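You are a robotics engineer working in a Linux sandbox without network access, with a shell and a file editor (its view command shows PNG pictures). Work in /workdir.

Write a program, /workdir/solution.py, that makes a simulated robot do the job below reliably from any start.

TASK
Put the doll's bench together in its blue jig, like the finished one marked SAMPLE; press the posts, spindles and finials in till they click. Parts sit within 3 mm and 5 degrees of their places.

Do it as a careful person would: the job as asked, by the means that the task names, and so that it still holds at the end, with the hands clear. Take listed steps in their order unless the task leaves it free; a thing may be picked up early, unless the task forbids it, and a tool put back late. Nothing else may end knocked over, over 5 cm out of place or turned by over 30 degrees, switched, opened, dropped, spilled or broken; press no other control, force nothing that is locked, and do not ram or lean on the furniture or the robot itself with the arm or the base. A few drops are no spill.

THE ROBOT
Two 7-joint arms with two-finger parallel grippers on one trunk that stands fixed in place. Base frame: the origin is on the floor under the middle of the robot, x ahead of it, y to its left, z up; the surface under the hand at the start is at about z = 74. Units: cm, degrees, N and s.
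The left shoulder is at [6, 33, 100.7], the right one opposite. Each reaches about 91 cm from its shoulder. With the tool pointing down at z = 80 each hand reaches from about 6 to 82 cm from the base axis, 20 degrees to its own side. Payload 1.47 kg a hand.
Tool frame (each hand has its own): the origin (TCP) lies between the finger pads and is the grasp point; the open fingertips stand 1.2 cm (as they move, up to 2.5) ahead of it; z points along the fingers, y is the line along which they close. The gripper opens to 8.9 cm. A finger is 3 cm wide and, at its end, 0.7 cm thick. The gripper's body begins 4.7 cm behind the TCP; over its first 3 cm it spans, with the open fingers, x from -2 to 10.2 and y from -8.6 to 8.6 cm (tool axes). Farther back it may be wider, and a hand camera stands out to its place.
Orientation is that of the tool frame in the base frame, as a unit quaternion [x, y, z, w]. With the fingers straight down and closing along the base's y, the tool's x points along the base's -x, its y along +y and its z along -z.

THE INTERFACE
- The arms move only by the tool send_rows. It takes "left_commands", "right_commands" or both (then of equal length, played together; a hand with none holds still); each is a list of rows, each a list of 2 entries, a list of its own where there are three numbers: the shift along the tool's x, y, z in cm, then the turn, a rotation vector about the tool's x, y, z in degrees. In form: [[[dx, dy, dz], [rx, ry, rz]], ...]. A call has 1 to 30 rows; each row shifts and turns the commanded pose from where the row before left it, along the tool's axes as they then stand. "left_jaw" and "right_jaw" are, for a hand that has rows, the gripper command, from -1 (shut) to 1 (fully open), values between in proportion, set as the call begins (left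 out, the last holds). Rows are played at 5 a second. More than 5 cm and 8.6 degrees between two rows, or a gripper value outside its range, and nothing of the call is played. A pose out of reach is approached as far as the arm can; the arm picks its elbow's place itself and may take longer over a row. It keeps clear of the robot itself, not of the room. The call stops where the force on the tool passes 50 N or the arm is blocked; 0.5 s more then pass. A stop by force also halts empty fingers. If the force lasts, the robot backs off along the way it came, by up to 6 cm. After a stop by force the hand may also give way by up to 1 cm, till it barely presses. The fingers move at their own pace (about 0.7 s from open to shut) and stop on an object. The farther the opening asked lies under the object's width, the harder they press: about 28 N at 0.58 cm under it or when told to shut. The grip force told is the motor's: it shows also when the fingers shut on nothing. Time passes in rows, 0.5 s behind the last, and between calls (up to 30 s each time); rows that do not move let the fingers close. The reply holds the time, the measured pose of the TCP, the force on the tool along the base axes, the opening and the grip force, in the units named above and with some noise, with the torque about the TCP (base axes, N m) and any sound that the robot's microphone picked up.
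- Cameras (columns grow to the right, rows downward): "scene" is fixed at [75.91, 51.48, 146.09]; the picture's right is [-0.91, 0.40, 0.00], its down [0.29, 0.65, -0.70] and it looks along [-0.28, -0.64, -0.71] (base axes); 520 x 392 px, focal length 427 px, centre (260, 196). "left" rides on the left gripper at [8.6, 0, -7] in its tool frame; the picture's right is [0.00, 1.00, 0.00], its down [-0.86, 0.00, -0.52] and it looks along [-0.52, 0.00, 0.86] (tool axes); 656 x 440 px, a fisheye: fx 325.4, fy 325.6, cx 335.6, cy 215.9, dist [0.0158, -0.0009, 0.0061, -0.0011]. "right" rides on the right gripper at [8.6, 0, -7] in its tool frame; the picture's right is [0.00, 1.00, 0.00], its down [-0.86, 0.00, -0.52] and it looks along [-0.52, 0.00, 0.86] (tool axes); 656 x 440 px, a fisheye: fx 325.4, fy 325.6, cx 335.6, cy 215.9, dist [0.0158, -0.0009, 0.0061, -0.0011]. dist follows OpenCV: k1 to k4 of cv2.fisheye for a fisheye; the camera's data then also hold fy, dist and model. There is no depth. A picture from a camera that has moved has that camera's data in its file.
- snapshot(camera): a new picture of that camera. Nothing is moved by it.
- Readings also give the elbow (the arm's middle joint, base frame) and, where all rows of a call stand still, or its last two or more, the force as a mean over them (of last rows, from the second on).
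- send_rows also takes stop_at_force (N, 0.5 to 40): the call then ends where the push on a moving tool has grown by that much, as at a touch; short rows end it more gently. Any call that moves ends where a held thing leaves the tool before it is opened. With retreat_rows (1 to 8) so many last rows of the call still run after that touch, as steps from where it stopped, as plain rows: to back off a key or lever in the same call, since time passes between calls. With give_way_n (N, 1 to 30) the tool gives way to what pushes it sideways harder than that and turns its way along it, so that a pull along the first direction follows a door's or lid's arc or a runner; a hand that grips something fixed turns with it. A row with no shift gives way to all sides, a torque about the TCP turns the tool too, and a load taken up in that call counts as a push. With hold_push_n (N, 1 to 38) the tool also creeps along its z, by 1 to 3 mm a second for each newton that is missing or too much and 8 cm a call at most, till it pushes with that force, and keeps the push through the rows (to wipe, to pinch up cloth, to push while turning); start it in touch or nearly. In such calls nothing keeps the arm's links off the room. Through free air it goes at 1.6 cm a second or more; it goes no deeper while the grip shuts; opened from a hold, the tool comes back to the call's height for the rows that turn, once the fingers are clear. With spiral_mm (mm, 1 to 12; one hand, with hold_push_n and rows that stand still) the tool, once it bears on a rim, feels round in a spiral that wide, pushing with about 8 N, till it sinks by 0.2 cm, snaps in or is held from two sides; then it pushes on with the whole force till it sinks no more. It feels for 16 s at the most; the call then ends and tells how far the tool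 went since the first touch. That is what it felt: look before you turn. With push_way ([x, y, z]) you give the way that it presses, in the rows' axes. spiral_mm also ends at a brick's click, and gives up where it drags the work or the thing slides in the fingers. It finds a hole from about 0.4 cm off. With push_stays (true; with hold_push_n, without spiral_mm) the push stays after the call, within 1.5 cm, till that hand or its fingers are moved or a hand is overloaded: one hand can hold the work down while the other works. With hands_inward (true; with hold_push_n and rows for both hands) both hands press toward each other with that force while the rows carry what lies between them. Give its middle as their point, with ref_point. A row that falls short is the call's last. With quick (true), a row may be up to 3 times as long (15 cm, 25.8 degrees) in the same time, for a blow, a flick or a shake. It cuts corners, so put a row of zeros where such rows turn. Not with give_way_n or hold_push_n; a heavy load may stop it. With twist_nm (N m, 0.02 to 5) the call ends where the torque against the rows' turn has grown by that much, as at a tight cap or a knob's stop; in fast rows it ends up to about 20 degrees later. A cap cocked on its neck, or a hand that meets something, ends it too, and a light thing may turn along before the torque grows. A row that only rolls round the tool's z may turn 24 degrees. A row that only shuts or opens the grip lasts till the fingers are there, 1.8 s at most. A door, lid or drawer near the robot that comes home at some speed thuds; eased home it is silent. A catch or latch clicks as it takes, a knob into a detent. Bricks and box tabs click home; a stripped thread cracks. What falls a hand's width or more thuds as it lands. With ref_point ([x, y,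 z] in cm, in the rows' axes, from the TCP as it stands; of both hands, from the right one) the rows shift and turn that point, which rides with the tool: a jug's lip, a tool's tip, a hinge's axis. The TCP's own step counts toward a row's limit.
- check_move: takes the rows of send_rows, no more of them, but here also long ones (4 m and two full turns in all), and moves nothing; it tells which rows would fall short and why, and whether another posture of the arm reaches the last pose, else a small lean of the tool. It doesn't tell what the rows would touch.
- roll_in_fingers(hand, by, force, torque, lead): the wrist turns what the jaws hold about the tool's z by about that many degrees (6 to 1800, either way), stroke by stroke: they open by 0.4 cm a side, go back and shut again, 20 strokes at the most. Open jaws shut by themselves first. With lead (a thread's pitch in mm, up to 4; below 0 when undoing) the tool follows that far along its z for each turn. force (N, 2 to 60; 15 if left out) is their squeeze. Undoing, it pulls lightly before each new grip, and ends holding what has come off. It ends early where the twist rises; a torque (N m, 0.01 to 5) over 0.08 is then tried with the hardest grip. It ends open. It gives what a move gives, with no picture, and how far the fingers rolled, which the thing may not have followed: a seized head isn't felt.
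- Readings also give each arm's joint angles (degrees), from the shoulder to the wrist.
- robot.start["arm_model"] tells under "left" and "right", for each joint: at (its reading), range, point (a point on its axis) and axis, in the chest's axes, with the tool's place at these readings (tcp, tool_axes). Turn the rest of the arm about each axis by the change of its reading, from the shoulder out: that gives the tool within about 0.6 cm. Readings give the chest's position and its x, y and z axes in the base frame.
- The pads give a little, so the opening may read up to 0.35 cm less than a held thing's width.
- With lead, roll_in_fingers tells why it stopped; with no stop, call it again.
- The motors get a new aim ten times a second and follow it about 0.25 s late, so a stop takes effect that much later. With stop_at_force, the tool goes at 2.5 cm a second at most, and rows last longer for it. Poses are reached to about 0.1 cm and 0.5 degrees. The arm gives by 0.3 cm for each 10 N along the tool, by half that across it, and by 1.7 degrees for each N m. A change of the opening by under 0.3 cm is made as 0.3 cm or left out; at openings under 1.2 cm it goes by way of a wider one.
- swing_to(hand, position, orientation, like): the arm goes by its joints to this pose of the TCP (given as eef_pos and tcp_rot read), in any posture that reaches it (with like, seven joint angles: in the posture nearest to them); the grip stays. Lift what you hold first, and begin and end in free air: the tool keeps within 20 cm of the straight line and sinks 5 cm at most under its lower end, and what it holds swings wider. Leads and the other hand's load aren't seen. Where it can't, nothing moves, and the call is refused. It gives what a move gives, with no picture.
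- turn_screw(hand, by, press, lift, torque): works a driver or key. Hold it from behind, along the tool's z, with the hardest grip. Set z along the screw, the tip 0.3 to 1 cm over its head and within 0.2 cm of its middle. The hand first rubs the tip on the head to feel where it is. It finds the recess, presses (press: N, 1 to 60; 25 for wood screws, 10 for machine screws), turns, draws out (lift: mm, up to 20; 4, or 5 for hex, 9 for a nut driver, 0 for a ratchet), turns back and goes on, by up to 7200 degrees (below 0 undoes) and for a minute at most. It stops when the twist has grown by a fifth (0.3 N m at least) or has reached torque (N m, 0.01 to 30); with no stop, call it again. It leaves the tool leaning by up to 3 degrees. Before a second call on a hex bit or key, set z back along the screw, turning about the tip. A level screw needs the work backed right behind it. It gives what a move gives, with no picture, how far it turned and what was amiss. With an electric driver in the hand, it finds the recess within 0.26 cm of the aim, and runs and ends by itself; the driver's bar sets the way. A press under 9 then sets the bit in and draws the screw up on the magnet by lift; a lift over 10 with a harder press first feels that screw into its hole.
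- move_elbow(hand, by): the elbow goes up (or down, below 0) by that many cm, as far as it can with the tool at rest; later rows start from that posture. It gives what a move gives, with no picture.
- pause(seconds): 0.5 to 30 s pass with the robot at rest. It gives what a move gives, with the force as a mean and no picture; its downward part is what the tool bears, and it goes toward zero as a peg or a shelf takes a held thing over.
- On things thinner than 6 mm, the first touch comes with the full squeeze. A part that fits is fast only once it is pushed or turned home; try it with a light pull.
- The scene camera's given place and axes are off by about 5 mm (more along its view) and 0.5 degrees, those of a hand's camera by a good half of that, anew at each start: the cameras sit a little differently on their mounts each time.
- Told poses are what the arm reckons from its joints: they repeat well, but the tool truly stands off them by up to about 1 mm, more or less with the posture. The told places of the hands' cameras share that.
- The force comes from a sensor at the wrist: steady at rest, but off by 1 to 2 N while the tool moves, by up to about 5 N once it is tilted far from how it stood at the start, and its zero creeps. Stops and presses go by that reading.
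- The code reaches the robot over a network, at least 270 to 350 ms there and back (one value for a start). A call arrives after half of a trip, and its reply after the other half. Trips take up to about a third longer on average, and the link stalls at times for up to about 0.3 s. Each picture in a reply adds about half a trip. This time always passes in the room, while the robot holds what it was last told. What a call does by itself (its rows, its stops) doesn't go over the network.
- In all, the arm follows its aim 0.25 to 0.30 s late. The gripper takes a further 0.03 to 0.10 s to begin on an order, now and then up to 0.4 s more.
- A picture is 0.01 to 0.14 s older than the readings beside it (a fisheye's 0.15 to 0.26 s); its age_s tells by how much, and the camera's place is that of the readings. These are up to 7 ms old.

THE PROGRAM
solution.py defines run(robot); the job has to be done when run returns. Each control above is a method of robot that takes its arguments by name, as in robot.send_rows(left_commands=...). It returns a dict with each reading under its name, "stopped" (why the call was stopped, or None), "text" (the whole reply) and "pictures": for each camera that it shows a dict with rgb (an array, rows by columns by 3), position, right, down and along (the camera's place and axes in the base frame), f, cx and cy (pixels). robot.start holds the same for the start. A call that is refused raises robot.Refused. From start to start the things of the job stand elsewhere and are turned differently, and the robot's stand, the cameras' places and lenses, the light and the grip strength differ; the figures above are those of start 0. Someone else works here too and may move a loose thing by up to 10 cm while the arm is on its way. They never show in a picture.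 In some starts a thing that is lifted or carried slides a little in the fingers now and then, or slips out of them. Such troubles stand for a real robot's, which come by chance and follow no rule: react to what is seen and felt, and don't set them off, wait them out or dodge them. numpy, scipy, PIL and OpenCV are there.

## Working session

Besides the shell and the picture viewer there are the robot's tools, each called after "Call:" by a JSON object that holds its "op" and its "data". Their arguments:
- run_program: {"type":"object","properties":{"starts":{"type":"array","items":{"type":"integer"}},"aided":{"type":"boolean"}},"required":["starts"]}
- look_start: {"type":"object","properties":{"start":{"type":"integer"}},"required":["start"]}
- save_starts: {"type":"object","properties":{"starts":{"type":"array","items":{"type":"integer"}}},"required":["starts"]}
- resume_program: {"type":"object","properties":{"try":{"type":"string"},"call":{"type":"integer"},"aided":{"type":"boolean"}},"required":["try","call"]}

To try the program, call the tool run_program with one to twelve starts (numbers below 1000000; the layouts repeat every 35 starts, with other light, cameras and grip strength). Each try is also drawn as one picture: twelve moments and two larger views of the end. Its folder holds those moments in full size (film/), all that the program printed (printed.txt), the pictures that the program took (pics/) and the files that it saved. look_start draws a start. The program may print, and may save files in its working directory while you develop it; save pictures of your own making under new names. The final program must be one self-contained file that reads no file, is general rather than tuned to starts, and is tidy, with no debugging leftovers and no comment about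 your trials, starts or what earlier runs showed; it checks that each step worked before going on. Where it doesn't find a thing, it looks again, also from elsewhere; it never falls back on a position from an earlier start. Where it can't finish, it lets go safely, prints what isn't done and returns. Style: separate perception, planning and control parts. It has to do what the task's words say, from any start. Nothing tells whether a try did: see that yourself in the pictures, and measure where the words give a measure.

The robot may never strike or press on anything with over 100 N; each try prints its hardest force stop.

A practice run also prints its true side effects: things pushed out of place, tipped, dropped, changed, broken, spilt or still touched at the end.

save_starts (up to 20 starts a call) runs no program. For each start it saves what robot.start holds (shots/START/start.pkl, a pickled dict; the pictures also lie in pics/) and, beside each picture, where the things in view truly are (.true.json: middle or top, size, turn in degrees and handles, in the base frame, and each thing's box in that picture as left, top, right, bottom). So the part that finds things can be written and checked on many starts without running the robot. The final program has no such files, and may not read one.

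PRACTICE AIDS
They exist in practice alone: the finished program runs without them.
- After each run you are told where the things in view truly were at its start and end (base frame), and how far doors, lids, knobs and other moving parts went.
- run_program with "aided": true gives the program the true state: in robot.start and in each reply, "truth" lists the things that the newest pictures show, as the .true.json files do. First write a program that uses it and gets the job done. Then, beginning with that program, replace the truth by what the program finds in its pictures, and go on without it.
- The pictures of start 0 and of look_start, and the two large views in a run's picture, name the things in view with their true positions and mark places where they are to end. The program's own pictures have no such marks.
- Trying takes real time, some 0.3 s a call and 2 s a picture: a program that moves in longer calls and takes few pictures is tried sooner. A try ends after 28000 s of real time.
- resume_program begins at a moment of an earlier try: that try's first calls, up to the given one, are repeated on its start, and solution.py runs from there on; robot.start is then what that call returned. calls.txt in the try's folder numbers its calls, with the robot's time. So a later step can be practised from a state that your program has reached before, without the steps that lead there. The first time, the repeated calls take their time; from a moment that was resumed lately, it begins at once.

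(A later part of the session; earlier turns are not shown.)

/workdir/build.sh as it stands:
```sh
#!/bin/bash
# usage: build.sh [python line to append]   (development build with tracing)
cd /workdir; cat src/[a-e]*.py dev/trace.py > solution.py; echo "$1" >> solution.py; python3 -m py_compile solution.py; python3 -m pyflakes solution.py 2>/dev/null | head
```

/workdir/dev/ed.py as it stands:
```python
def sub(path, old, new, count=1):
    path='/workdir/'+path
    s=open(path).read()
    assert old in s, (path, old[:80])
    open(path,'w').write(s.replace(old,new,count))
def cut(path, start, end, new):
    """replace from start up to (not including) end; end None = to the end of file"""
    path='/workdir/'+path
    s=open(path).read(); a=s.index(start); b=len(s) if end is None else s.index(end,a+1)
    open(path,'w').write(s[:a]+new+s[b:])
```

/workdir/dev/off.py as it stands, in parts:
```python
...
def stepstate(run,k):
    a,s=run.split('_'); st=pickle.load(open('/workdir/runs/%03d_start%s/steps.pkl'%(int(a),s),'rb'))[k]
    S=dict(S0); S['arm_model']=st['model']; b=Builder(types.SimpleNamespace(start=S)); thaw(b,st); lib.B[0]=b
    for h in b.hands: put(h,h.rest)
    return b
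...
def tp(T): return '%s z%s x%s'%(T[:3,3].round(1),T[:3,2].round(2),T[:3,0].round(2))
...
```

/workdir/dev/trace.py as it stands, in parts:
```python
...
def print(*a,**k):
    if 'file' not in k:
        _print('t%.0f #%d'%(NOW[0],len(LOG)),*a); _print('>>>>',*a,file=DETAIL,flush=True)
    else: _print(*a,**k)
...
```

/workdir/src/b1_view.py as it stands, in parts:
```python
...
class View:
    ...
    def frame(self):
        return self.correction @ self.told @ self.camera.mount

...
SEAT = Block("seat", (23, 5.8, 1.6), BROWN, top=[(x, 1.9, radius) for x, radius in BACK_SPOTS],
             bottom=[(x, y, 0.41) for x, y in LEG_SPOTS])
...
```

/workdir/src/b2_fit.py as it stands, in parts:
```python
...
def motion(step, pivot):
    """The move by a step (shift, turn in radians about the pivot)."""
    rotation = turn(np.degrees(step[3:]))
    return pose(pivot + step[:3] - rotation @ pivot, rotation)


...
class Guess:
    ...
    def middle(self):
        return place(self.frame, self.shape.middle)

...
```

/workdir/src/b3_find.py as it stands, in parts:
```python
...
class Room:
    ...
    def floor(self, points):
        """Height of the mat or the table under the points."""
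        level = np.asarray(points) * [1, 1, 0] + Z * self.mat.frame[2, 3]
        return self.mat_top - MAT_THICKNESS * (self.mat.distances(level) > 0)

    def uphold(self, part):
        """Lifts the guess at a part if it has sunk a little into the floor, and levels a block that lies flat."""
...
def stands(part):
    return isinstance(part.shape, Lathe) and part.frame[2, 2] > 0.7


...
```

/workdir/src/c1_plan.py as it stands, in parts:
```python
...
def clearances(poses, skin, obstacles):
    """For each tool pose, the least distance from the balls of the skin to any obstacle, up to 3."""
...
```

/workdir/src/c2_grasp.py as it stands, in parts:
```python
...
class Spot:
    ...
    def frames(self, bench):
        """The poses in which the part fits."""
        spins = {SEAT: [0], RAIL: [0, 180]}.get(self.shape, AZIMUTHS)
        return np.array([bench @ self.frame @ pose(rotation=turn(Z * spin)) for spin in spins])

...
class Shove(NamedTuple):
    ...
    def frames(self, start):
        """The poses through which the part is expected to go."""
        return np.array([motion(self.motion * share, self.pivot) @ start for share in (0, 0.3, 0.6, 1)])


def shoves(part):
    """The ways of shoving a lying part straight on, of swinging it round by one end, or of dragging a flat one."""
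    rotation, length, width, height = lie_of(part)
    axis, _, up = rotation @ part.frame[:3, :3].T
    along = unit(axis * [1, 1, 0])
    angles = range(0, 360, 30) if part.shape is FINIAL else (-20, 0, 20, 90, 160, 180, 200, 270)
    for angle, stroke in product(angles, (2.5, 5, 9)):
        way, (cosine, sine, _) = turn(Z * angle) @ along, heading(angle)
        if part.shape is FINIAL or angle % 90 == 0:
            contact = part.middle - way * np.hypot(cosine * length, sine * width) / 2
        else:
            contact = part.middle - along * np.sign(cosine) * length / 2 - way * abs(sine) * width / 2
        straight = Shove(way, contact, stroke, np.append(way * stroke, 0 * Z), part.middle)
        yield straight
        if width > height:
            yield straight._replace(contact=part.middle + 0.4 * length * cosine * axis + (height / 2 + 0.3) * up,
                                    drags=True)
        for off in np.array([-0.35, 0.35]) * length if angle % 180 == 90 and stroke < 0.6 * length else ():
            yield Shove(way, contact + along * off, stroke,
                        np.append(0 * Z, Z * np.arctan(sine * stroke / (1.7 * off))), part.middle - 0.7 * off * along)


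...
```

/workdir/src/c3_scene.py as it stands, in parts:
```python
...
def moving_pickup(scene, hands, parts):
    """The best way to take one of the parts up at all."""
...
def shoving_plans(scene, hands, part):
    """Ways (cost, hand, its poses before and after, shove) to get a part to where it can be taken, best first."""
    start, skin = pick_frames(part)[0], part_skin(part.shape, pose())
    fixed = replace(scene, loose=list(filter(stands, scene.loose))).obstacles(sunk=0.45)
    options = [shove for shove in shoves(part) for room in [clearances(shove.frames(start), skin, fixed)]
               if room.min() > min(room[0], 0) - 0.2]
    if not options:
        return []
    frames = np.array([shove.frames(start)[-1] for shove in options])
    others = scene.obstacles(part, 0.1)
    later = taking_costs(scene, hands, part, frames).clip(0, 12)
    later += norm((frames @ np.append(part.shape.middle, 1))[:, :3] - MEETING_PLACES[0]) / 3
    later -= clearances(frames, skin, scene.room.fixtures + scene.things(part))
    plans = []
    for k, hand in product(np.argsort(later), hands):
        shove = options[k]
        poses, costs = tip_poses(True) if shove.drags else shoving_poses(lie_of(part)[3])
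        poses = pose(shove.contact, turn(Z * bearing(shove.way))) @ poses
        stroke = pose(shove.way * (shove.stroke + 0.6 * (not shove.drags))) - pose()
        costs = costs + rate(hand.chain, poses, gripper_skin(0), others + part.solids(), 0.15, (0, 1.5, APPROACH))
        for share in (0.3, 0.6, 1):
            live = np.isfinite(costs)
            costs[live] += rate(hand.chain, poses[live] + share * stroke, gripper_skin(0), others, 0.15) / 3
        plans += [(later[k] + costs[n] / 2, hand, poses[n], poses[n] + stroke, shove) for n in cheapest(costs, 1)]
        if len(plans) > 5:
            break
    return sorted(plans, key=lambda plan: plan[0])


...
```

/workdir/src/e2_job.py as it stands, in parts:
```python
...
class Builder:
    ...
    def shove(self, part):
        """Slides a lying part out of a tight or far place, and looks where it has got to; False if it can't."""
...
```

```bash
cd /workdir && cat src/d_ctl.py
```

```text
# ======================================================================================
# Control
# ======================================================================================

FULL_OPENING = 8.9
OUT_OF_REACH = "out of reach"       # told of a row that falls short, which may end the call


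class Setback(Exception):
    """A step did not work out, and may be tried again after a new look."""


class NoWay(Setback):
    """No free path was found for a hand."""


class Load(NamedTuple):
    """What a hand holds."""
    shape: object
    grip: Grip
    lie: tuple          # how it is to lie, should it be put down
    spot: Spot          # None if it is only being moved

    @property
    def overturned(self):
        return overturned(Guess(self.shape, pose(rotation=self.lie[0])))


class Hand:
    """One arm with its gripper and camera."""

    def __init__(self, robot, side):
        start = robot.start
        self.robot, self.side = robot, side
        self.chain = Chain(start["arm_model"][side], np.array(start["chest position"]),
                           start["chest axes"])
        self.camera = Camera()
        self.other = None           # the other hand
        self.load = None
        self.clicked = False
        self.outward = np.sign(self.chain.shoulder[1])
        self.rest = pose(self.chain.shoulder + [50, 22 * self.outward, 0], pointing(150 * self.outward))
        self._read(start)
        self.aim = self.pose        # the commanded pose, from which the next row counts

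    def _read(self, reply):
        def reading(name):
            return np.array(reply[f"{self.side}_{name}"], float)
        self.pose = pose(reading("eef_pos"), Rotation.from_quat(reading("tcp_rot")).as_matrix())
        self.joints = np.radians(reading("joint angles"))
        self.gap = float(reading("finger_gap"))
        self.force = reading("contact_force")
        self.clicked |= any(sound in str(reply.get("heard")) for sound in ("snap", "click"))

    def _send(self, path, gap, options):
        """Plays at most 30 poses as rows; returns why the call was stopped, or None."""
        frames = [self.aim] + path
        steps = [inverse(a) @ b for a, b in zip(frames, path)]
        rows = [[s[:3, 3].round(5).tolist(), turn_vector(s[:3, :3]).round(5).tolist()] for s in steps]
        if gap is not None:
            options = {**options, f"{self.side}_jaw": float(np.clip(2 * gap / FULL_OPENING - 1, -1, 1))}
        reply = self.robot.send_rows(**{f"{self.side}_commands": rows}, **options)
        self._read(reply)
        stopped = reply["stopped"]
        self.aim = path[-1]
        if stopped and "row's line" in stopped:
            fine = [p for a, b in zip(frames, path) for p in [a] + between(a, b, 0.02)]
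            self.aim = min(fine, key=lambda p: np.linalg.norm(p[:3, 3] - self.pose[:3, 3]))
        elif stopped or OUT_OF_REACH in reply["text"] and not self.is_at(self.aim, 2):
            self.aim, stopped = self.pose, stopped or OUT_OF_REACH
        TRACE(self, reply, path, options)
        if self.load and ("held thing left" in str(stopped) or self.gap < 0.45):
            name, self.load = self.load.shape.name, None
            raise Setback(f"the {name} slipped out of the fingers")
        return stopped

    def play(self, path, gap=None, **options):
        for first in range(0, len(path), 30):
            stopped = self._send(path[first:first + 30], gap, options)
            if stopped:
                return stopped
        return None

    def is_at(self, frame, leeway=1.0):
        return (np.array(distance(self.pose, frame)) < np.array([0.35, 1.3]) * leeway).all()

    def go(self, path, exact=True):
        """Follows a path through free air; if exact, it makes sure of having arrived."""
        goal = path[-1]
        stopped = self.play(path + [goal])
        if not stopped and not self.is_at(goal):
            stopped = self.play([goal] * 3)
        if stopped in (None, OUT_OF_REACH) and not self.is_at(goal) and self.is_at(goal, 6):
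            self.aim = self.pose
            stopped = self.play(between(self.pose, goal, 1.0) + [goal] * 2)
        self.aim = self.pose        # so that small errors don't add up
        if stopped not in (None, OUT_OF_REACH):
            raise Setback(f"the {self.side} hand was stopped: {stopped}")
        if exact and not self.is_at(goal, 1.5):
            raise Setback(f"the {self.side} hand fell short of its aim")

    def line(self, goal, step=4.5):
        self.go(between(self.aim, goal, step))

    def touch(self, goal, force, step=0.4):
        """Moves straight to the goal, but no farther than to a touch; True if it touched."""
        return self.play(between(self.aim, goal, step), stop_at_force=force) not in (None, OUT_OF_REACH)

    def rise(self, height):
        self.line(shifted(self.aim, Z * height), 1.2)

    def settle(self, goal, points):
        """Comes down to the goal, again and again till the points (tool frame) are truly there."""
        aim = goal
        for _ in range(5):
            above = shifted(aim, 1.2 * Z)
            if self.play(between(self.aim, above, 1.0, 4) + between(above, aim, 0.25) + [aim]):
                raise Setback(f"the {self.side} hand was stopped over the hole")
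            misses = (place(goal, points) - place(self.pose, points)) * [1, 1, 0]
            if np.linalg.norm(misses, axis=1).max() < 0.045:
                break
            aim = shifted(aim, misses.mean(0))
            if len(points) > 1:
                aim[:3, :3] = goal[:3, :3] @ self.pose[:3, :3].T @ aim[:3, :3]

    def push(self, most):
        """Pushes straight down by steps, till something clicks or the force has grown by so much."""
        tip = fingertip(0) * Z
        spot, unloaded = place(self.pose, tip), self.force[2]
        for _ in range(16):
            drift = (place(self.pose, tip) - spot) * [1, 1, 0]
            goal = shifted(self.aim, -0.45 * Z - np.clip(0.7 * drift, -0.15, 0.15))
            stopped = self.play(between(self.aim, goal, 0.25) + [goal] * 2)
            NOTE("push", self.force - Z * unloaded, place(self.pose, tip) - spot, self.clicked)
            if stopped or self.clicked or self.force[2] - unloaded > most or place(self.pose, tip)[2] < spot[2] - 0.9:
                break

    def bear_down(self, force, way=(0, 0, 0)):
        """Pushes downward with this force, while it goes along the way and until it is moved again."""
        self.play([self.aim] * 7 + between(self.aim, shifted(self.aim, way), 0.5),
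                  hold_push_n=force, push_way=(-self.aim[2, :3]).tolist(), push_stays=True)
        self.aim = self.pose

    def grip(self, gap):
        if gap == 0 or abs(gap - self.gap) > 0.3:
            self.play([self.aim], gap)

    def prepare(self, gap, obstacles):
        """Sets the opening of the empty fingers, at the rest if they have no room for that here."""
        swept = np.vstack([gripper_skin(opening) for opening in np.linspace(self.gap, gap, 6)])
        if abs(gap - self.gap) > 0.3 and clearances([self.pose], swept, obstacles + self.other.solids()) < 0.5:
            self.park(obstacles)
        self.grip(gap)

    def take(self, load):
        """Shuts the fingers on a part, and makes sure by their gap that they have it."""
        self.grip(0)
        if not min(load.grip.width, grip_width(load.shape)) - 0.4 < self.gap < load.grip.width + 0.4:
            self.grip(load.grip.opening)
            raise Setback(f"the fingers did not shut on the {load.shape.name} as they should")
        self.load = load

    def release(self):
        opening, self.load = self.load.grip.opening, None
        self.play([self.aim], opening + 0.2)

    def held(self):
        """Where the load is taken to be."""
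        return Guess(self.load.shape, self.pose @ inverse(self.load.grip.hold))

    def look(self):
        """A new picture from this hand's camera."""
        picture = self.robot.snapshot(camera=self.side)["pictures"][self.side]
        KEEP(self, picture, None)
        return View(picture, self.camera, finger_solids(self.pose, self.gap) + self.other.solids(False))

    def swing(self, goal, joints):
        """Goes to the pose by the joints, into the posture nearest to the given one."""
        self._read(self.robot.swing_to(
            hand=self.side, position=goal[:3, 3].tolist(), like=np.degrees(joints).tolist(),
            orientation=Rotation.from_matrix(goal[:3, :3]).as_quat().tolist()))
        self.aim = goal if self.is_at(goal) else self.pose

    def solids(self, with_load=True):
        load = self.held().solids() if self.load and with_load else []
        return arm_solids(self.chain, self.joints, self.pose, self.gap) + load

    def skin(self):
        load = [part_skin(self.load.shape, self.load.grip.hold)] if self.load else []
        return np.vstack([gripper_skin(self.gap), *load])

    def visit(self, poses, costs, obstacles, exact=True):
        """Goes to the cheapest of the poses to which there is a way; returns its index, or None."""
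        for k in cheapest(costs, 6):
            path = find_route(self.chain, self.joints, self.aim, poses[k], self.skin(),
                              obstacles + self.other.solids())
            if path is not None:
                self.go(path or [poses[k]], exact)
                return k
        return None

    def travel(self, goal, obstacles):
        """Goes to the pose round the obstacles and the other arm, if need be by way of its rest."""
        if self.visit([goal], [0], obstacles) is None:
            self.park(obstacles)
            if self.visit([goal], [0], obstacles) is None:
                raise NoWay(f"no way was found for the {self.side} hand")

    def stand_aside(self, obstacles):
        """Gets out of the other hand's way; a load is kept low and well over the table."""
        if self.load:
            poses = np.array([pose([x, 34 * self.outward, z], turn(Z * azimuth) @ self.aim[:3, :3])
                              for x, z, azimuth in product((46, 56), (90, 97), AZIMUTHS)])
            costs = rate(self.chain, poses, self.skin(), obstacles, 2.5) + turn_angles(poses, self.aim) / 100
            if self.visit(poses, costs + poses[:, 2, 3] / 10, obstacles, False) is not None:
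                return
        self.park(obstacles)

    def get_clear(self, obstacles):
        """Goes aside, or else high above the work, without turning; False if it can't."""
        def moved_to(position):
            return self.chain.drawn_in(pose(position, self.aim[:3, :3]))

        aside = [moved_to(self.rest[:3, 3] + [x, 0, 6]) for x in (0, -12)]
        self.visit(aside, [0, 1], obstacles, False)
        if any(self.is_at(frame, 10) for frame in aside):
            return True
        if self.other.pose[1, 3] * self.other.outward < 30:
            return False
        self.touch(moved_to([*self.aim[:2, 3], self.rest[2, 3] + 12]), 12, 0.5)
        return self.pose[2, 3] > self.rest[2, 3] + 6

    def park(self, obstacles):
        """Goes to rest beside the work, with the elbow up and the wrist unwound."""
        joints = self.chain.postures([self.rest])[0][0]
        if not self.is_at(self.rest, 3):
            self.visit([self.rest], [0], obstacles, False)
        if not self.is_at(self.rest, 10):
            if not self.get_clear(obstacles):
                raise NoWay(f"the {self.side} hand found no way back")
            self.swing(shifted(self.rest, 12 * Z), joints)
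        if not self.is_at(self.rest, 3) or np.abs(self.joints - joints).max() > np.radians(40):
            self.swing(self.rest, joints)
```

```bash
cd /workdir/dev && cat > /tmp/e1.py <<'EOF'
from ed import *
sub('/workdir/src/c3_scene.py','''    options = [shove for shove in shoves(part) for room in [clearances(shove.frames(start), skin, fixed)]
               if room.min() > min(room[0], 0) - 0.2]
''','''    slippery = scene.room.floor(part.middle) < scene.room.mat_top   # the mat grips a part better than fingers do
    options = [shove for shove in shoves(part, slippery) for room in [clearances(shove.frames(start), skin, fixed)]
               if room.min() > min(room[0], 0) - 0.2]
''')
sub('/workdir/src/c2_grasp.py','''def shoves(part):
    """The ways of shoving a lying part straight on, of swinging it round by one end, or of dragging a flat one."""''','''def shoves(part, slippery):
    """Ways to shove a lying part straight on, to swing it round by one end, or to drag it over a slippery floor."""''')
sub('/workdir/src/c2_grasp.py','''        if width > height:
            yield straight''','''        if slippery and width > height:
            yield straight''')
EOF
PYTHONPATH=. python3 /tmp/e1.py; cd ..; ./build.sh; cd dev; cat > t54.py <<'EOF'
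from off import *
b=stepstate('41_249',14); s=b.scene
part=[p for p in s.loose if p.shape is SEAT][0]; s.room.uphold(part); print(tp(part.frame)); print(tp(s.bench), len(s.placed))
print(s.room.mat.frame[:3,3], s.room.mat.half)
for f in s.room.fixtures: print(f.frame[:3,3].round(1), f.half.round(1))
for p in s.loose: print(p.shape.name, p.middle.round(1), stands(p))
t=time.time(); p=moving_pickup(s,b.hands,[part]); print(p.cost,time.time()-t)
t=time.time(); P=shoving_plans(s,b.hands,part); print(time.time()-t)
for c,h,a,e,o in P: print("  %.1f"%c,o.drags,h.side,tp(a),(e-a)[:3,3].round(1), o.motion.round(2))
EOF
OMP_NUM_THREADS=1 python3 t54.py
```

```text
[70.7 -0.4 75.8] z[-0. -0. -1.] x[-0. -1.  0.]
[62.5 -2.  76.8] z[0. 0. 1.] x[-0. -1.  0.] 4
[64.25 -7.7  73.54] [42.05 16.7   1.5 ]
[ 97.  -10.3  75.4] [13.2  5.2  1.6]
[ 97.  -10.3  86.4] [11.7  3.1 10. ]
[ 92.2 -10.8  76.8] [6.  0.6 1.9]
[ 67.9 -34.3  75.6] [9.8 1.  0.6]
[55.  17.6 75.8] [8.1 1.2 0.8]
[68.  18.  75.6] [4.  1.  0.6]
[ 54.9 -33.   75.6] [4.  1.  0.6]
seat [70.7 -0.4 75.8] False
post [68.  15.  79.6] True
post [68.  21.  79.6] True
spindle [ 67.9 -34.3  79.7] True
spindle [ 68.  -25.5  79.7] True
spindle [ 67.9 -29.9  79.7] True
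spindle [ 67.9 -38.7  79.7] True
spindle [ 67.9 -43.1  79.7] True
crest rail [ 75.2 -32.2  76.5] False
finial [42.2  6.4 74.8] False
finial [ 51.5 -13.4  75.8] False
inf 0.3444838523864746
3.1117875576019287
  10.8 True right [71.4  0.1 79.7] z[ 0.22  0.13 -0.97] x[0.84 0.48 0.26] [ 2.5 -0.   0. ] [ 2.5 -0.   0.   0.   0.   0. ]
  10.8 True right [71.5 -8.7 79.7] z[ 0.24  0.09 -0.97] x[0.91 0.33 0.26] [ 1.7 -4.7  0. ] [ 1.71 -4.7   0.    0.    0.    0.  ]
  10.9 True left [71.4 -0.8 79.7] z[ 0.22 -0.13 -0.97] x[ 0.84 -0.48  0.26] [ 2.5 -0.   0. ] [ 2.5 -0.   0.   0.   0.   0. ]
  12.0 True right [70.8 -0.3 79.8] z[ 0.43  0.25 -0.87] x[0.75 0.43 0.5 ] [ 5. -0.  0.] [ 5. -0.  0.  0.  0.  0.]
  12.1 True left [70.8 -0.4 79.8] z[ 0.5  -0.   -0.87] x[ 0.87 -0.    0.5 ] [ 5. -0.  0.] [ 5. -0.  0.  0.  0.  0.]
  13.9 False left [71.7 13.1 77.8] z[-0.   -0.26 -0.97] x[ 1. -0.  0.] [-0.  -9.6  0. ] [-0.01 -9.    0.    0.    0.    0.  ]Traceback (most recent call last):
  File "/tmp/e1.py", line 2, in <module>
    sub('/workdir/src/c3_scene.py','''    options = [shove for shove in shoves(part) for room in [clearances(shove.frames(start), skin, fixed)]
    ~~~^^^^^^^^^^^^^^^^^^^^^^^^^^^^^^^^^^^^^^^^^^^^^^^^^^^^^^^^^^^^^^^^^^^^^^^^^^^^^^^^^^^^^^^^^^^^^^^^^^^^^^^^^^^^^^^^^^^^^^^^^^^^^^^^^^^^^^^^
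                   if room.min() > min(room[0], 0) - 0.2]
                   ^^^^^^^^^^^^^^^^^^^^^^^^^^^^^^^^^^^^^^
    ...<2 lines>...
                   if room.min() > min(room[0], 0) - 0.2]
                   ^^^^^^^^^^^^^^^^^^^^^^^^^^^^^^^^^^^^^^
    ''')
    ^^^^
  File "/workdir/dev/ed.py", line 3, in sub
    s=open(path).read()
      ~~~~^^^^^^
FileNotFoundError: [Errno 2] No such file or directory: '/workdir//workdir/src/c3_scene.py'
```

View /workdir/runs/041_start249/film.png

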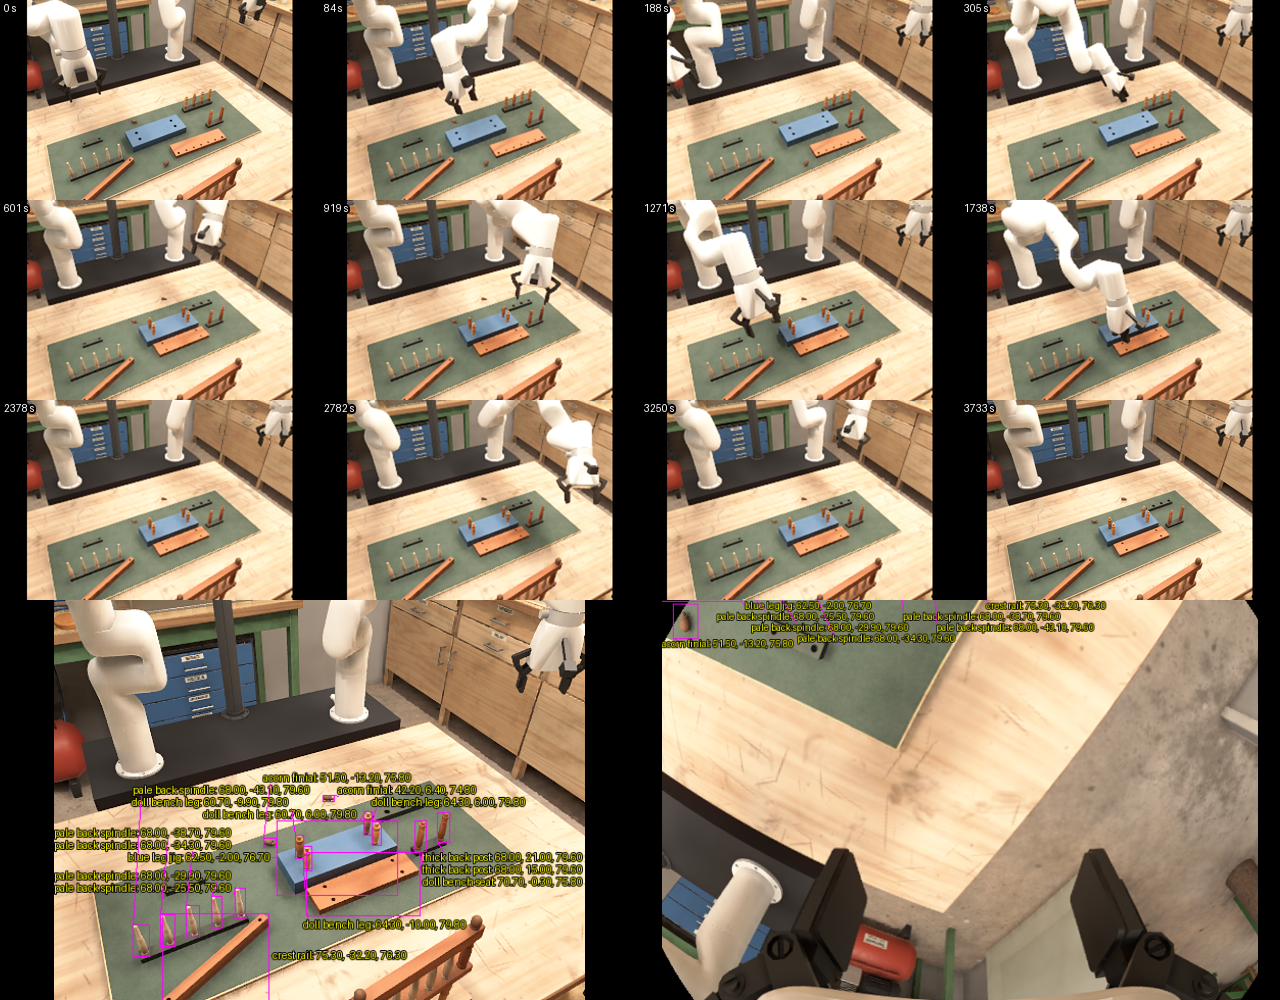

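```bash
cd /workdir/dev && sed -i "s#/workdir/src#src#" /tmp/e1.py && PYTHONPATH=. python3 /tmp/e1.py; cd ..; ./build.sh; cd dev; OMP_NUM_THREADS=1 python3 t54.py | tail -9; grep -E '^(SHOVE|PICK|>>>>|PUT|HAND|STEP)' ../runs/041_start249/detail.txt | cut -c1-200 | sed -n 18,44p
```

```text
finial [ 51.5 -13.4  75.8] False
inf 0.327380895614624
4.635398864746094
  13.3 False right [ 69.7 -14.7  77.8] z[ 0.09  0.24 -0.97] x[ 0.94 -0.34 -0.  ] [3.3 9.  0. ] [3.08 8.46 0.   0.   0.   0.  ]
  13.7 False right [ 69.7 -14.7  77.8] z[ 0.09  0.24 -0.97] x[ 0.94 -0.34 -0.  ] [1.9 5.3 0. ] [1.71 4.7  0.   0.   0.   0.  ]
  13.9 False left [71.7 13.1 77.8] z[-0.   -0.26 -0.97] x[ 1. -0.  0.] [-0.  -9.6  0. ] [-0.01 -9.    0.    0.    0.    0.  ]
  15.9 False left [ 70.2 -14.1  78.2] z[ 0.11 -0.57 -0.81] x[ 0.73 -0.51  0.45] [3.3 9.  0. ] [3.08 8.46 0.   0.   0.   0.  ]
  16.5 False right [ 71.1 -14.2  77.9] z[ 0.16  0.06 -0.98] x[0.93 0.34 0.17] [-1.1  2.9  0. ] [-0.85  2.35  0.    0.    0.    0.  ]
  24.5 False right [ 70.7 -13.9  77.8] z[ 0.    0.26 -0.97] x[ 1. -0. -0.] [0.  3.1 0. ] [0.  2.5 0.  0.  0.  0. ]
PICK t493 ('leg', 'left', array([55. , 24.2, 79.5]), 'cost 0.9 lean 10', 0)
STEP 10 t519.9
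STEP 11 t548.2
STEP 12 t548.2
PICK t548 ('seat', 'left', array([74.5,  5.1, 75.8]), 'cost 3.5 lean 30', 4)
PICK t568 ('seat', 'left', array([74.5,  5.1, 75.9]), 'cost 3.5 lean 30', 4)
STEP 13 t582.2
>>>> Setback: the seat slipped out of the fingers
STEP 14 t645.5
SHOVE drag seat [70.6 -0.4 75.9] right cost 10.8 lean 15 [71.4  0.  79.7] [ 2.5 -0.   0. ]
STEP 15 t746.1
SHOVE drag seat [70.6 -0.4 75.9] right cost 10.8 lean 15 [71.5 -8.7 79.7] [ 1.7 -4.7  0. ]
STEP 16 t852.5
SHOVE drag seat [70.7 -0.4 75.9] right cost 10.8 lean 15 [71.5 -9.2 79.7] [ 1.7 -4.7  0. ]
STEP 17 t959.4
SHOVE drag seat [70.7 -0.4 75.9] left cost 10.8 lean 15 [71.4 -0.8 79.7] [ 2.5 -0.   0. ]
STEP 18 t1070.7
SHOVE drag seat [70.6 -0.4 75.9] right cost 10.9 lean 15 [71.5 -0.4 79.7] [2.5 0.  0. ]
STEP 19 t1176.2
SHOVE drag seat [70.7 -0.4 75.9] right cost 10.8 lean 15 [71.4  0.  79.7] [ 2.5 -0.   0. ]
STEP 20 t1277.0
SHOVE drag seat [70.6 -0.4 75.9] right cost 10.8 lean 15 [71.5 -8.7 79.7] [ 1.7 -4.7  0. ]
STEP 21 t1385.5
SHOVE drag seat [70.6 -0.4 75.9] right cost 10.8 lean 15 [71.5 -9.2 79.7] [ 1.7 -4.7  0. ]
STEP 22 t1490.7
SHOVE drag seat [70.6 -0.4 75.9] right cost 10.9 lean 15 [71.5 -0.4 79.7] [2.5 0.  0. ]
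STEP 23 t1594.0
```

```bash
cd /workdir && sed -n 150,331p src/c1_plan.py
```

```text
                      [[0, 0, -18, 5.6], [0, 0, -22, 5.6], [0, 0, -26, 6.5]]])


def part_skin(shape, hold):
    """Balls in the tool frame that cover a held part."""
    if isinstance(shape, Block):
        balls = box_skin(-shape.half, shape.half, 1.2)
    else:
        heights = np.arange(0.3, shape.length, 0.5)
        balls = np.column_stack([heights[:, None] * Z, shape.radius_at(heights)])
    return np.column_stack([place(inverse(hold), balls[:, :3]), balls[:, 3]])


def finger_solids(tool, gap):
    """Boxes round the fingers and the gripper's body, for telling what they hide."""
    tip, solids = fingertip(gap), [Solid(tool @ pose([0, 0, -7.5]), np.array([3.4, 6.0, 3.0]))]
    for side in (-1, 1):
        for middle, half in (([0, gap / 2 + 0.45, tip - 2.5], [1.6, 0.45, 2.55]),
                             ([0, gap / 2 + 0.85, tip - 3.0], [1.6, 0.75, 2.05]),
                             ([0, gap / 2 + 3.0, tip - 5.6], [1.7, 2.9, 1.7])):
            solids.append(Solid(tool @ pose(np.multiply(middle, [1, side, 1])), np.array(half)))
    return solids


def gripper_solids(tool, gap):
    """What a gripper, its camera and the wrist take up."""
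    return [Solid.capsule(*place(tool, [-WRIST_BACK * Z, -16 * Z]), ARM_RADIUS),
            Solid.capsule(*place(tool, [[9.6, 0, -8.5], [5, 0, -11]]), 2.7), *finger_solids(tool, gap)]


def arm_solids(chain, joints, tool, gap):
    """What an arm and its gripper take up."""
    corners = [*chain.forward(joints[None])[2][0, [1, 3, 5]], place(tool, -WRIST_BACK * Z)]
    return [Solid.capsule(a, b, ARM_RADIUS) for a, b in zip(corners, corners[1:])] + gripper_solids(tool, gap)


def clearances(poses, skin, obstacles):
    """For each tool pose, the least distance from the balls of the skin to any obstacle, up to 3."""
    def placed(frames, points):
        return points @ frames[:, :3, :3].transpose(0, 2, 1) + frames[:, None, :3, 3]

    poses = np.asarray(poses)
    least = np.full(len(poses), 3.0)
    cells, owners = np.unique(skin[:, :3] // 6, axis=0, return_inverse=True)
    clusters = [skin[owners.ravel() == k] for k in range(len(cells))]
    middles = np.array([balls[:, :3].mean(0) for balls in clusters])
    sizes = [(np.linalg.norm(balls[:, :3] - middle, axis=1) + balls[:, 3]).max()
             for balls, middle in zip(clusters, middles)]
    middles = placed(poses, middles)
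    for solid in obstacles:
        near = solid.distances(middles) - sizes < least[:, None]
        for k in np.flatnonzero(near.any(0)):
            which, balls = near[:, k], clusters[k]
            room = solid.distances(placed(poses[which], balls[:, :3])) - balls[:, 3]
            least[which] = np.minimum(least[which], room.min(1))
    return least


def rate(chain, poses, skin, obstacles, least=0.2, rises=(0.0,)):
    """What each tool pose costs in strain and tight fit; infinite where it can't be taken.

    The poses must also be open to the arm when raised by each of the rises.
    """
    poses = np.asarray(poses)
    costs = np.zeros(len(poses))
    for frame in chain.shunned:
        costs += 2 * (norm(poses[:, :3, 3] - frame[:3, 3]) < 7) * (turn_angles(poses, frame) < 25)
    raised = [poses + (pose(Z * rise) - pose()) for rise in rises]
    for frames in raised:
        costs[chain.span(frames) >= STRETCH] = np.inf
    live = np.flatnonzero(np.isfinite(costs))
    wrists = chain.wrists(raised[0][live])
    for solid in obstacles:
        costs[live[solid.distances(wrists) < WRIST_ROOM]] = np.inf
    for frames in raised:
        live = np.flatnonzero(np.isfinite(costs))
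        room = clearances(frames[live], skin, obstacles)
        costs[live] += np.where(room >= least, 0.5 / (np.maximum(room, 0) + 0.2), np.inf) / len(rises)
    for frames in raised[:1] + raised[1:][-1:]:
        live = np.flatnonzero(np.isfinite(costs))
        joints, strain = chain.postures(frames[live])
        strain[chain.elbow_room(joints, obstacles) < 1.5] = np.inf
        costs[live] += strain / min(len(rises), 2)
    return costs


def cheapest(costs, count):
    """Indices of the lowest finite costs."""
    return [k for k in np.argsort(costs)[:count] if np.isfinite(costs[k])]


def viewpoints(target, tilts, distances):
    """Tool poses whose camera sees the target, from all round at these tilts from plumb."""
    poses = []
    for azimuth, tilt, reach in product(AZIMUTHS, tilts, distances):
        eye = target - reach * pointing(azimuth, tilt)[:, 2]
        for rotation in (pointing(azimuth, tilt - SIGHT), pointing(azimuth + 180, -tilt - SIGHT)):
            poses.append(pose(eye - rotation @ CAMERA_PLACE, rotation))
    return np.array(poses)


def sight_lines(poses, points):
    """For each tool pose: its camera's place, and the rays from there to each of the points."""
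    eyes = (poses[:, :3, :3] @ CAMERA_PLACE + poses[:, :3, 3])[:, None]
    return eyes, points - eyes


def in_sight(poses, gap, points, blockers, backdrops=()):
    """For each tool pose, the share of the points that its camera has in the picture and in the open.

    Points in line with one of the backdrops would not stand out, and don't count.
    """
    eyes, rays = sight_lines(poses, points)
    local = rays @ poses[:, :3, :3]
    seen = (np.abs(unit(local) @ CAMERA_AXES - Z) < [0.75, 0.52, 0.6]).all(-1)
    for solid in finger_solids(pose(), gap):
        seen &= ~solid.hides(CAMERA_PLACE, CAMERA_PLACE + local)
    for solid in blockers:
        seen &= ~solid.hides(eyes, points)
    for solid in backdrops:
        seen &= ~solid.hides(eyes, points + 12 * unit(rays))
    return seen.mean(1)


def wrist_turns(start, goal, count):
    """The two ways of turning the tool from one rotation to another, the shorter first."""
    tilts, spins = [], []
    for rotation in (start, goal):
        tilt = turn_onto(-Z, rotation[:, 2])
        tilts.append(turn_vector(tilt))
        spins.append(bearing(-(tilt.T @ rotation)[:, 0]))
    short = (spins[1] - spins[0] + 180) % 360 - 180
    for spin in (short, short - np.copysign(360, short)):
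        steps = max(count, int((abs(spin) + np.linalg.norm(tilts[1] - tilts[0])) / 7.5) + 1)
        yield [turn(tilts[0] + (tilts[1] - tilts[0]) * t) @ pointing(spins[0] + spin * t)
               for t in np.arange(steps + 1) / steps]


def through(corners):
    """A path from the first of these poses through the others."""
    path = corners[:1]
    for corner in corners[1:]:
        if max(distance(path[-1], corner)) > 1e-3:
            path += between(path[-1], corner)
    return path


def routes(chain, joints, start, goal):
    """Paths from start to goal: straight, over the top, backing out and in, and with all joints turning evenly."""
    ends = [[shifted(end, -back * end[:3, 2] * [1, 1, 0]) for end, back in zip((start, goal), backs)]
            for backs in ((0, 0), (12, 0), (0, 12), (12, 12))
            if not any(back and end[2, 2] < -0.9 for end, back in zip((start, goal), backs))]
    turns = list(wrist_turns(start[:3, :3], goal[:3, :3], int(distance(start, goal)[0] / 4) + 1))
    top = max(start[2, 3], goal[2, 3])
    levels = [(start[2, 3], goal[2, 3])] + [(top + up,) * 2 for up in (0, 3, 6, 10, 15, 21)]
    for (out, into), rotations, (first, last) in product(ends, turns, levels):
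        line = np.linspace([*out[:2, 3], first], [*into[:2, 3], last], len(rotations))
        yield through([start, out, *(chain.drawn_in(pose(*p)) for p in zip(line, rotations)), into, goal])
    for (out, into), level in product(ends, levels):
        raised = [chain.drawn_in(pose([*end[:2, 3], z], end[:3, :3])) for end, z in zip((out, into), level)]
        (first,), _ = chain.descend(raised[0][None], joints[None], 20)
        (last,), (strain,) = chain.postures(raised[1:])
        if np.isfinite(strain):
            postures = np.linspace(first, last, int(np.degrees(np.abs(last - first).max()) / 4) + 2)[1:-1]
            yield through([start, out, raised[0], *map(pose, *chain.forward(postures)[:2]), raised[1], into, goal])


def find_route(chain, joints, start, goal, skin, obstacles):
    """Poses that lead from start to goal clear of the obstacles, or None; close ones if it is tight."""
    ends, tight = clearances([start, goal], skin, obstacles), None
    for path in routes(chain, joints, start, goal) if ends[1] > 0 else ():
        fine = np.array([start] + [p for a, b in zip(path, path[1:]) for p in between(a, b, 1.5, 4)])
        moved = np.transpose([norm(fine[:, :3, 3] - end[:3, 3]) + turn_angles(fine, end) / 10
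                              for end in (start, goal)])
        wanted = (ends - 0.15 + 0.12 * np.maximum(moved - 4, 0)).min(1)
        room = clearances(fine, skin, obstacles)
        roomy, passable = ((room >= np.minimum(wanted, most)).all() for most in (2.0, 0.8))
        if (roomy or passable and not tight) and chain.follows(joints, path[1:], obstacles):
            if roomy:
                return path[1:]
            tight = list(fine[1:])
    return tight
```

```bash
cd /workdir && grep -n "fell short" runs/041_start257/detail.txt runs/041_start266/detail.txt | cut -c1-200; n=$(grep -n "fell short" runs/041_start266/detail.txt | head -1 | cut -d: -f1); sed -n "$((n-16)),$((n+6))p" runs/041_start266/detail.txt | cut -c1-330
```

```text
runs/041_start257/detail.txt:774:>>>> Setback: the right hand fell short of its aim
runs/041_start266/detail.txt:788:>>>> Setback: the right hand fell short of its aim
      picture 143 measure right
      picture 144 measure left
  measure views 2 base 0.88 n545 [62.56 -7.95 76.69] yaw -90.0 tilt 0.2 part 0.76 n82 rel [-0.   -0.01  1.17] yaw 105.1 tilt 0.5 rival 0 ['0.76', '0.75']
  miss [[0.0, 0.0, -0.07]]
      r t1319.4 n13 p[ 62.71 -18.51  96.13] e[-0.05  0.09  0.94] a[ 0.2 -0.4 -0. ] F[ 0.5 -0.8  2.3] g1.48 [3] row 10 (right hand): F; row's line, as far along as the tool got 
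  lower 3 N depth 0.65 [ 0.5 -0.8  2.3] False
      r t1320.7 n1 p[ 62.71 -18.52  96.12] e[-0.05  0.08 -0.02] a[ 0.2 -0.3  0. ] F[ 0.4 -0.9  1.1] g2.93 [-0.33932584269662913]  
      r t1322.4 n4 p[ 62.66 -18.54  99.61] e[-0.1   0.06 -0.03] a[ 0.2 -0.4 -0. ] F[ 0.4 -0.3  0.6] g2.93   
      picture 145 judge right
      picture 146 judge left
  judge views 2 base 0.89 n475 [62.61 -7.97 76.77] yaw -90.0 tilt 0.0 part 0.93 n112 rel [ 0.02 -0.01  0.09] yaw 0.1 tilt 0.2 rival 0 ['0.93', '0.93']
STEP 48 t1322.4
PRESS t1322 right cost 1.1 lean 0
      l t1332.1 n28 p[ 56.02  55.03 100.64] e[-0.    0.02 -0.06] a[ 0.1 -0.  -0. ] F[0.4 0.8 0. ] g8.87   
      r t1333.6 n1 p[ 62.68 -18.54  99.59] e[ 0.02  0.   -0.02] a[-0.3  0.3 -0.1] F[ 0.2 -0.2  0.5] g0.00 [-1.0]  
      r t1337.7 n18 p[ 64.11 -18.13 101.27] e[-0.41 -0.15 -0.02] a[  4.  -20.3   6.6] F[ 0.1 -0.7 -0.6] g0.00   
>>>> Setback: the right hand fell short of its aim
      r t1344.9 n30 p[ 49.75 -34.75 171.72] e[ 0.21 -0.02  0.05] a[0.1 0.  0.4] F[0.1 0.  0.9] g0.00   
      r t1351.4 n28 p[ 56.14 -54.97 100.69] e[ 0.14  0.02 -0.01] a[ 0.  -0.1  0.3] F[ 0.5 -0.4 -0.8] g0.00   
      l t1354.3 n6 p[40.79 47.24 97.15] e[0.05 0.01 0.04] a[-0.   0.1  0.1] F[0.7 0.9 0.3] g8.87   
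      picture 147 survey left
      l t1357.3 n7 p[42.58 31.04 97.11] e[ 0.01 -0.03  0.  ] a[-0.3 -0.2 -0. ] F[0.3 1.3 0. ] g8.87   
      picture 148 survey left
```

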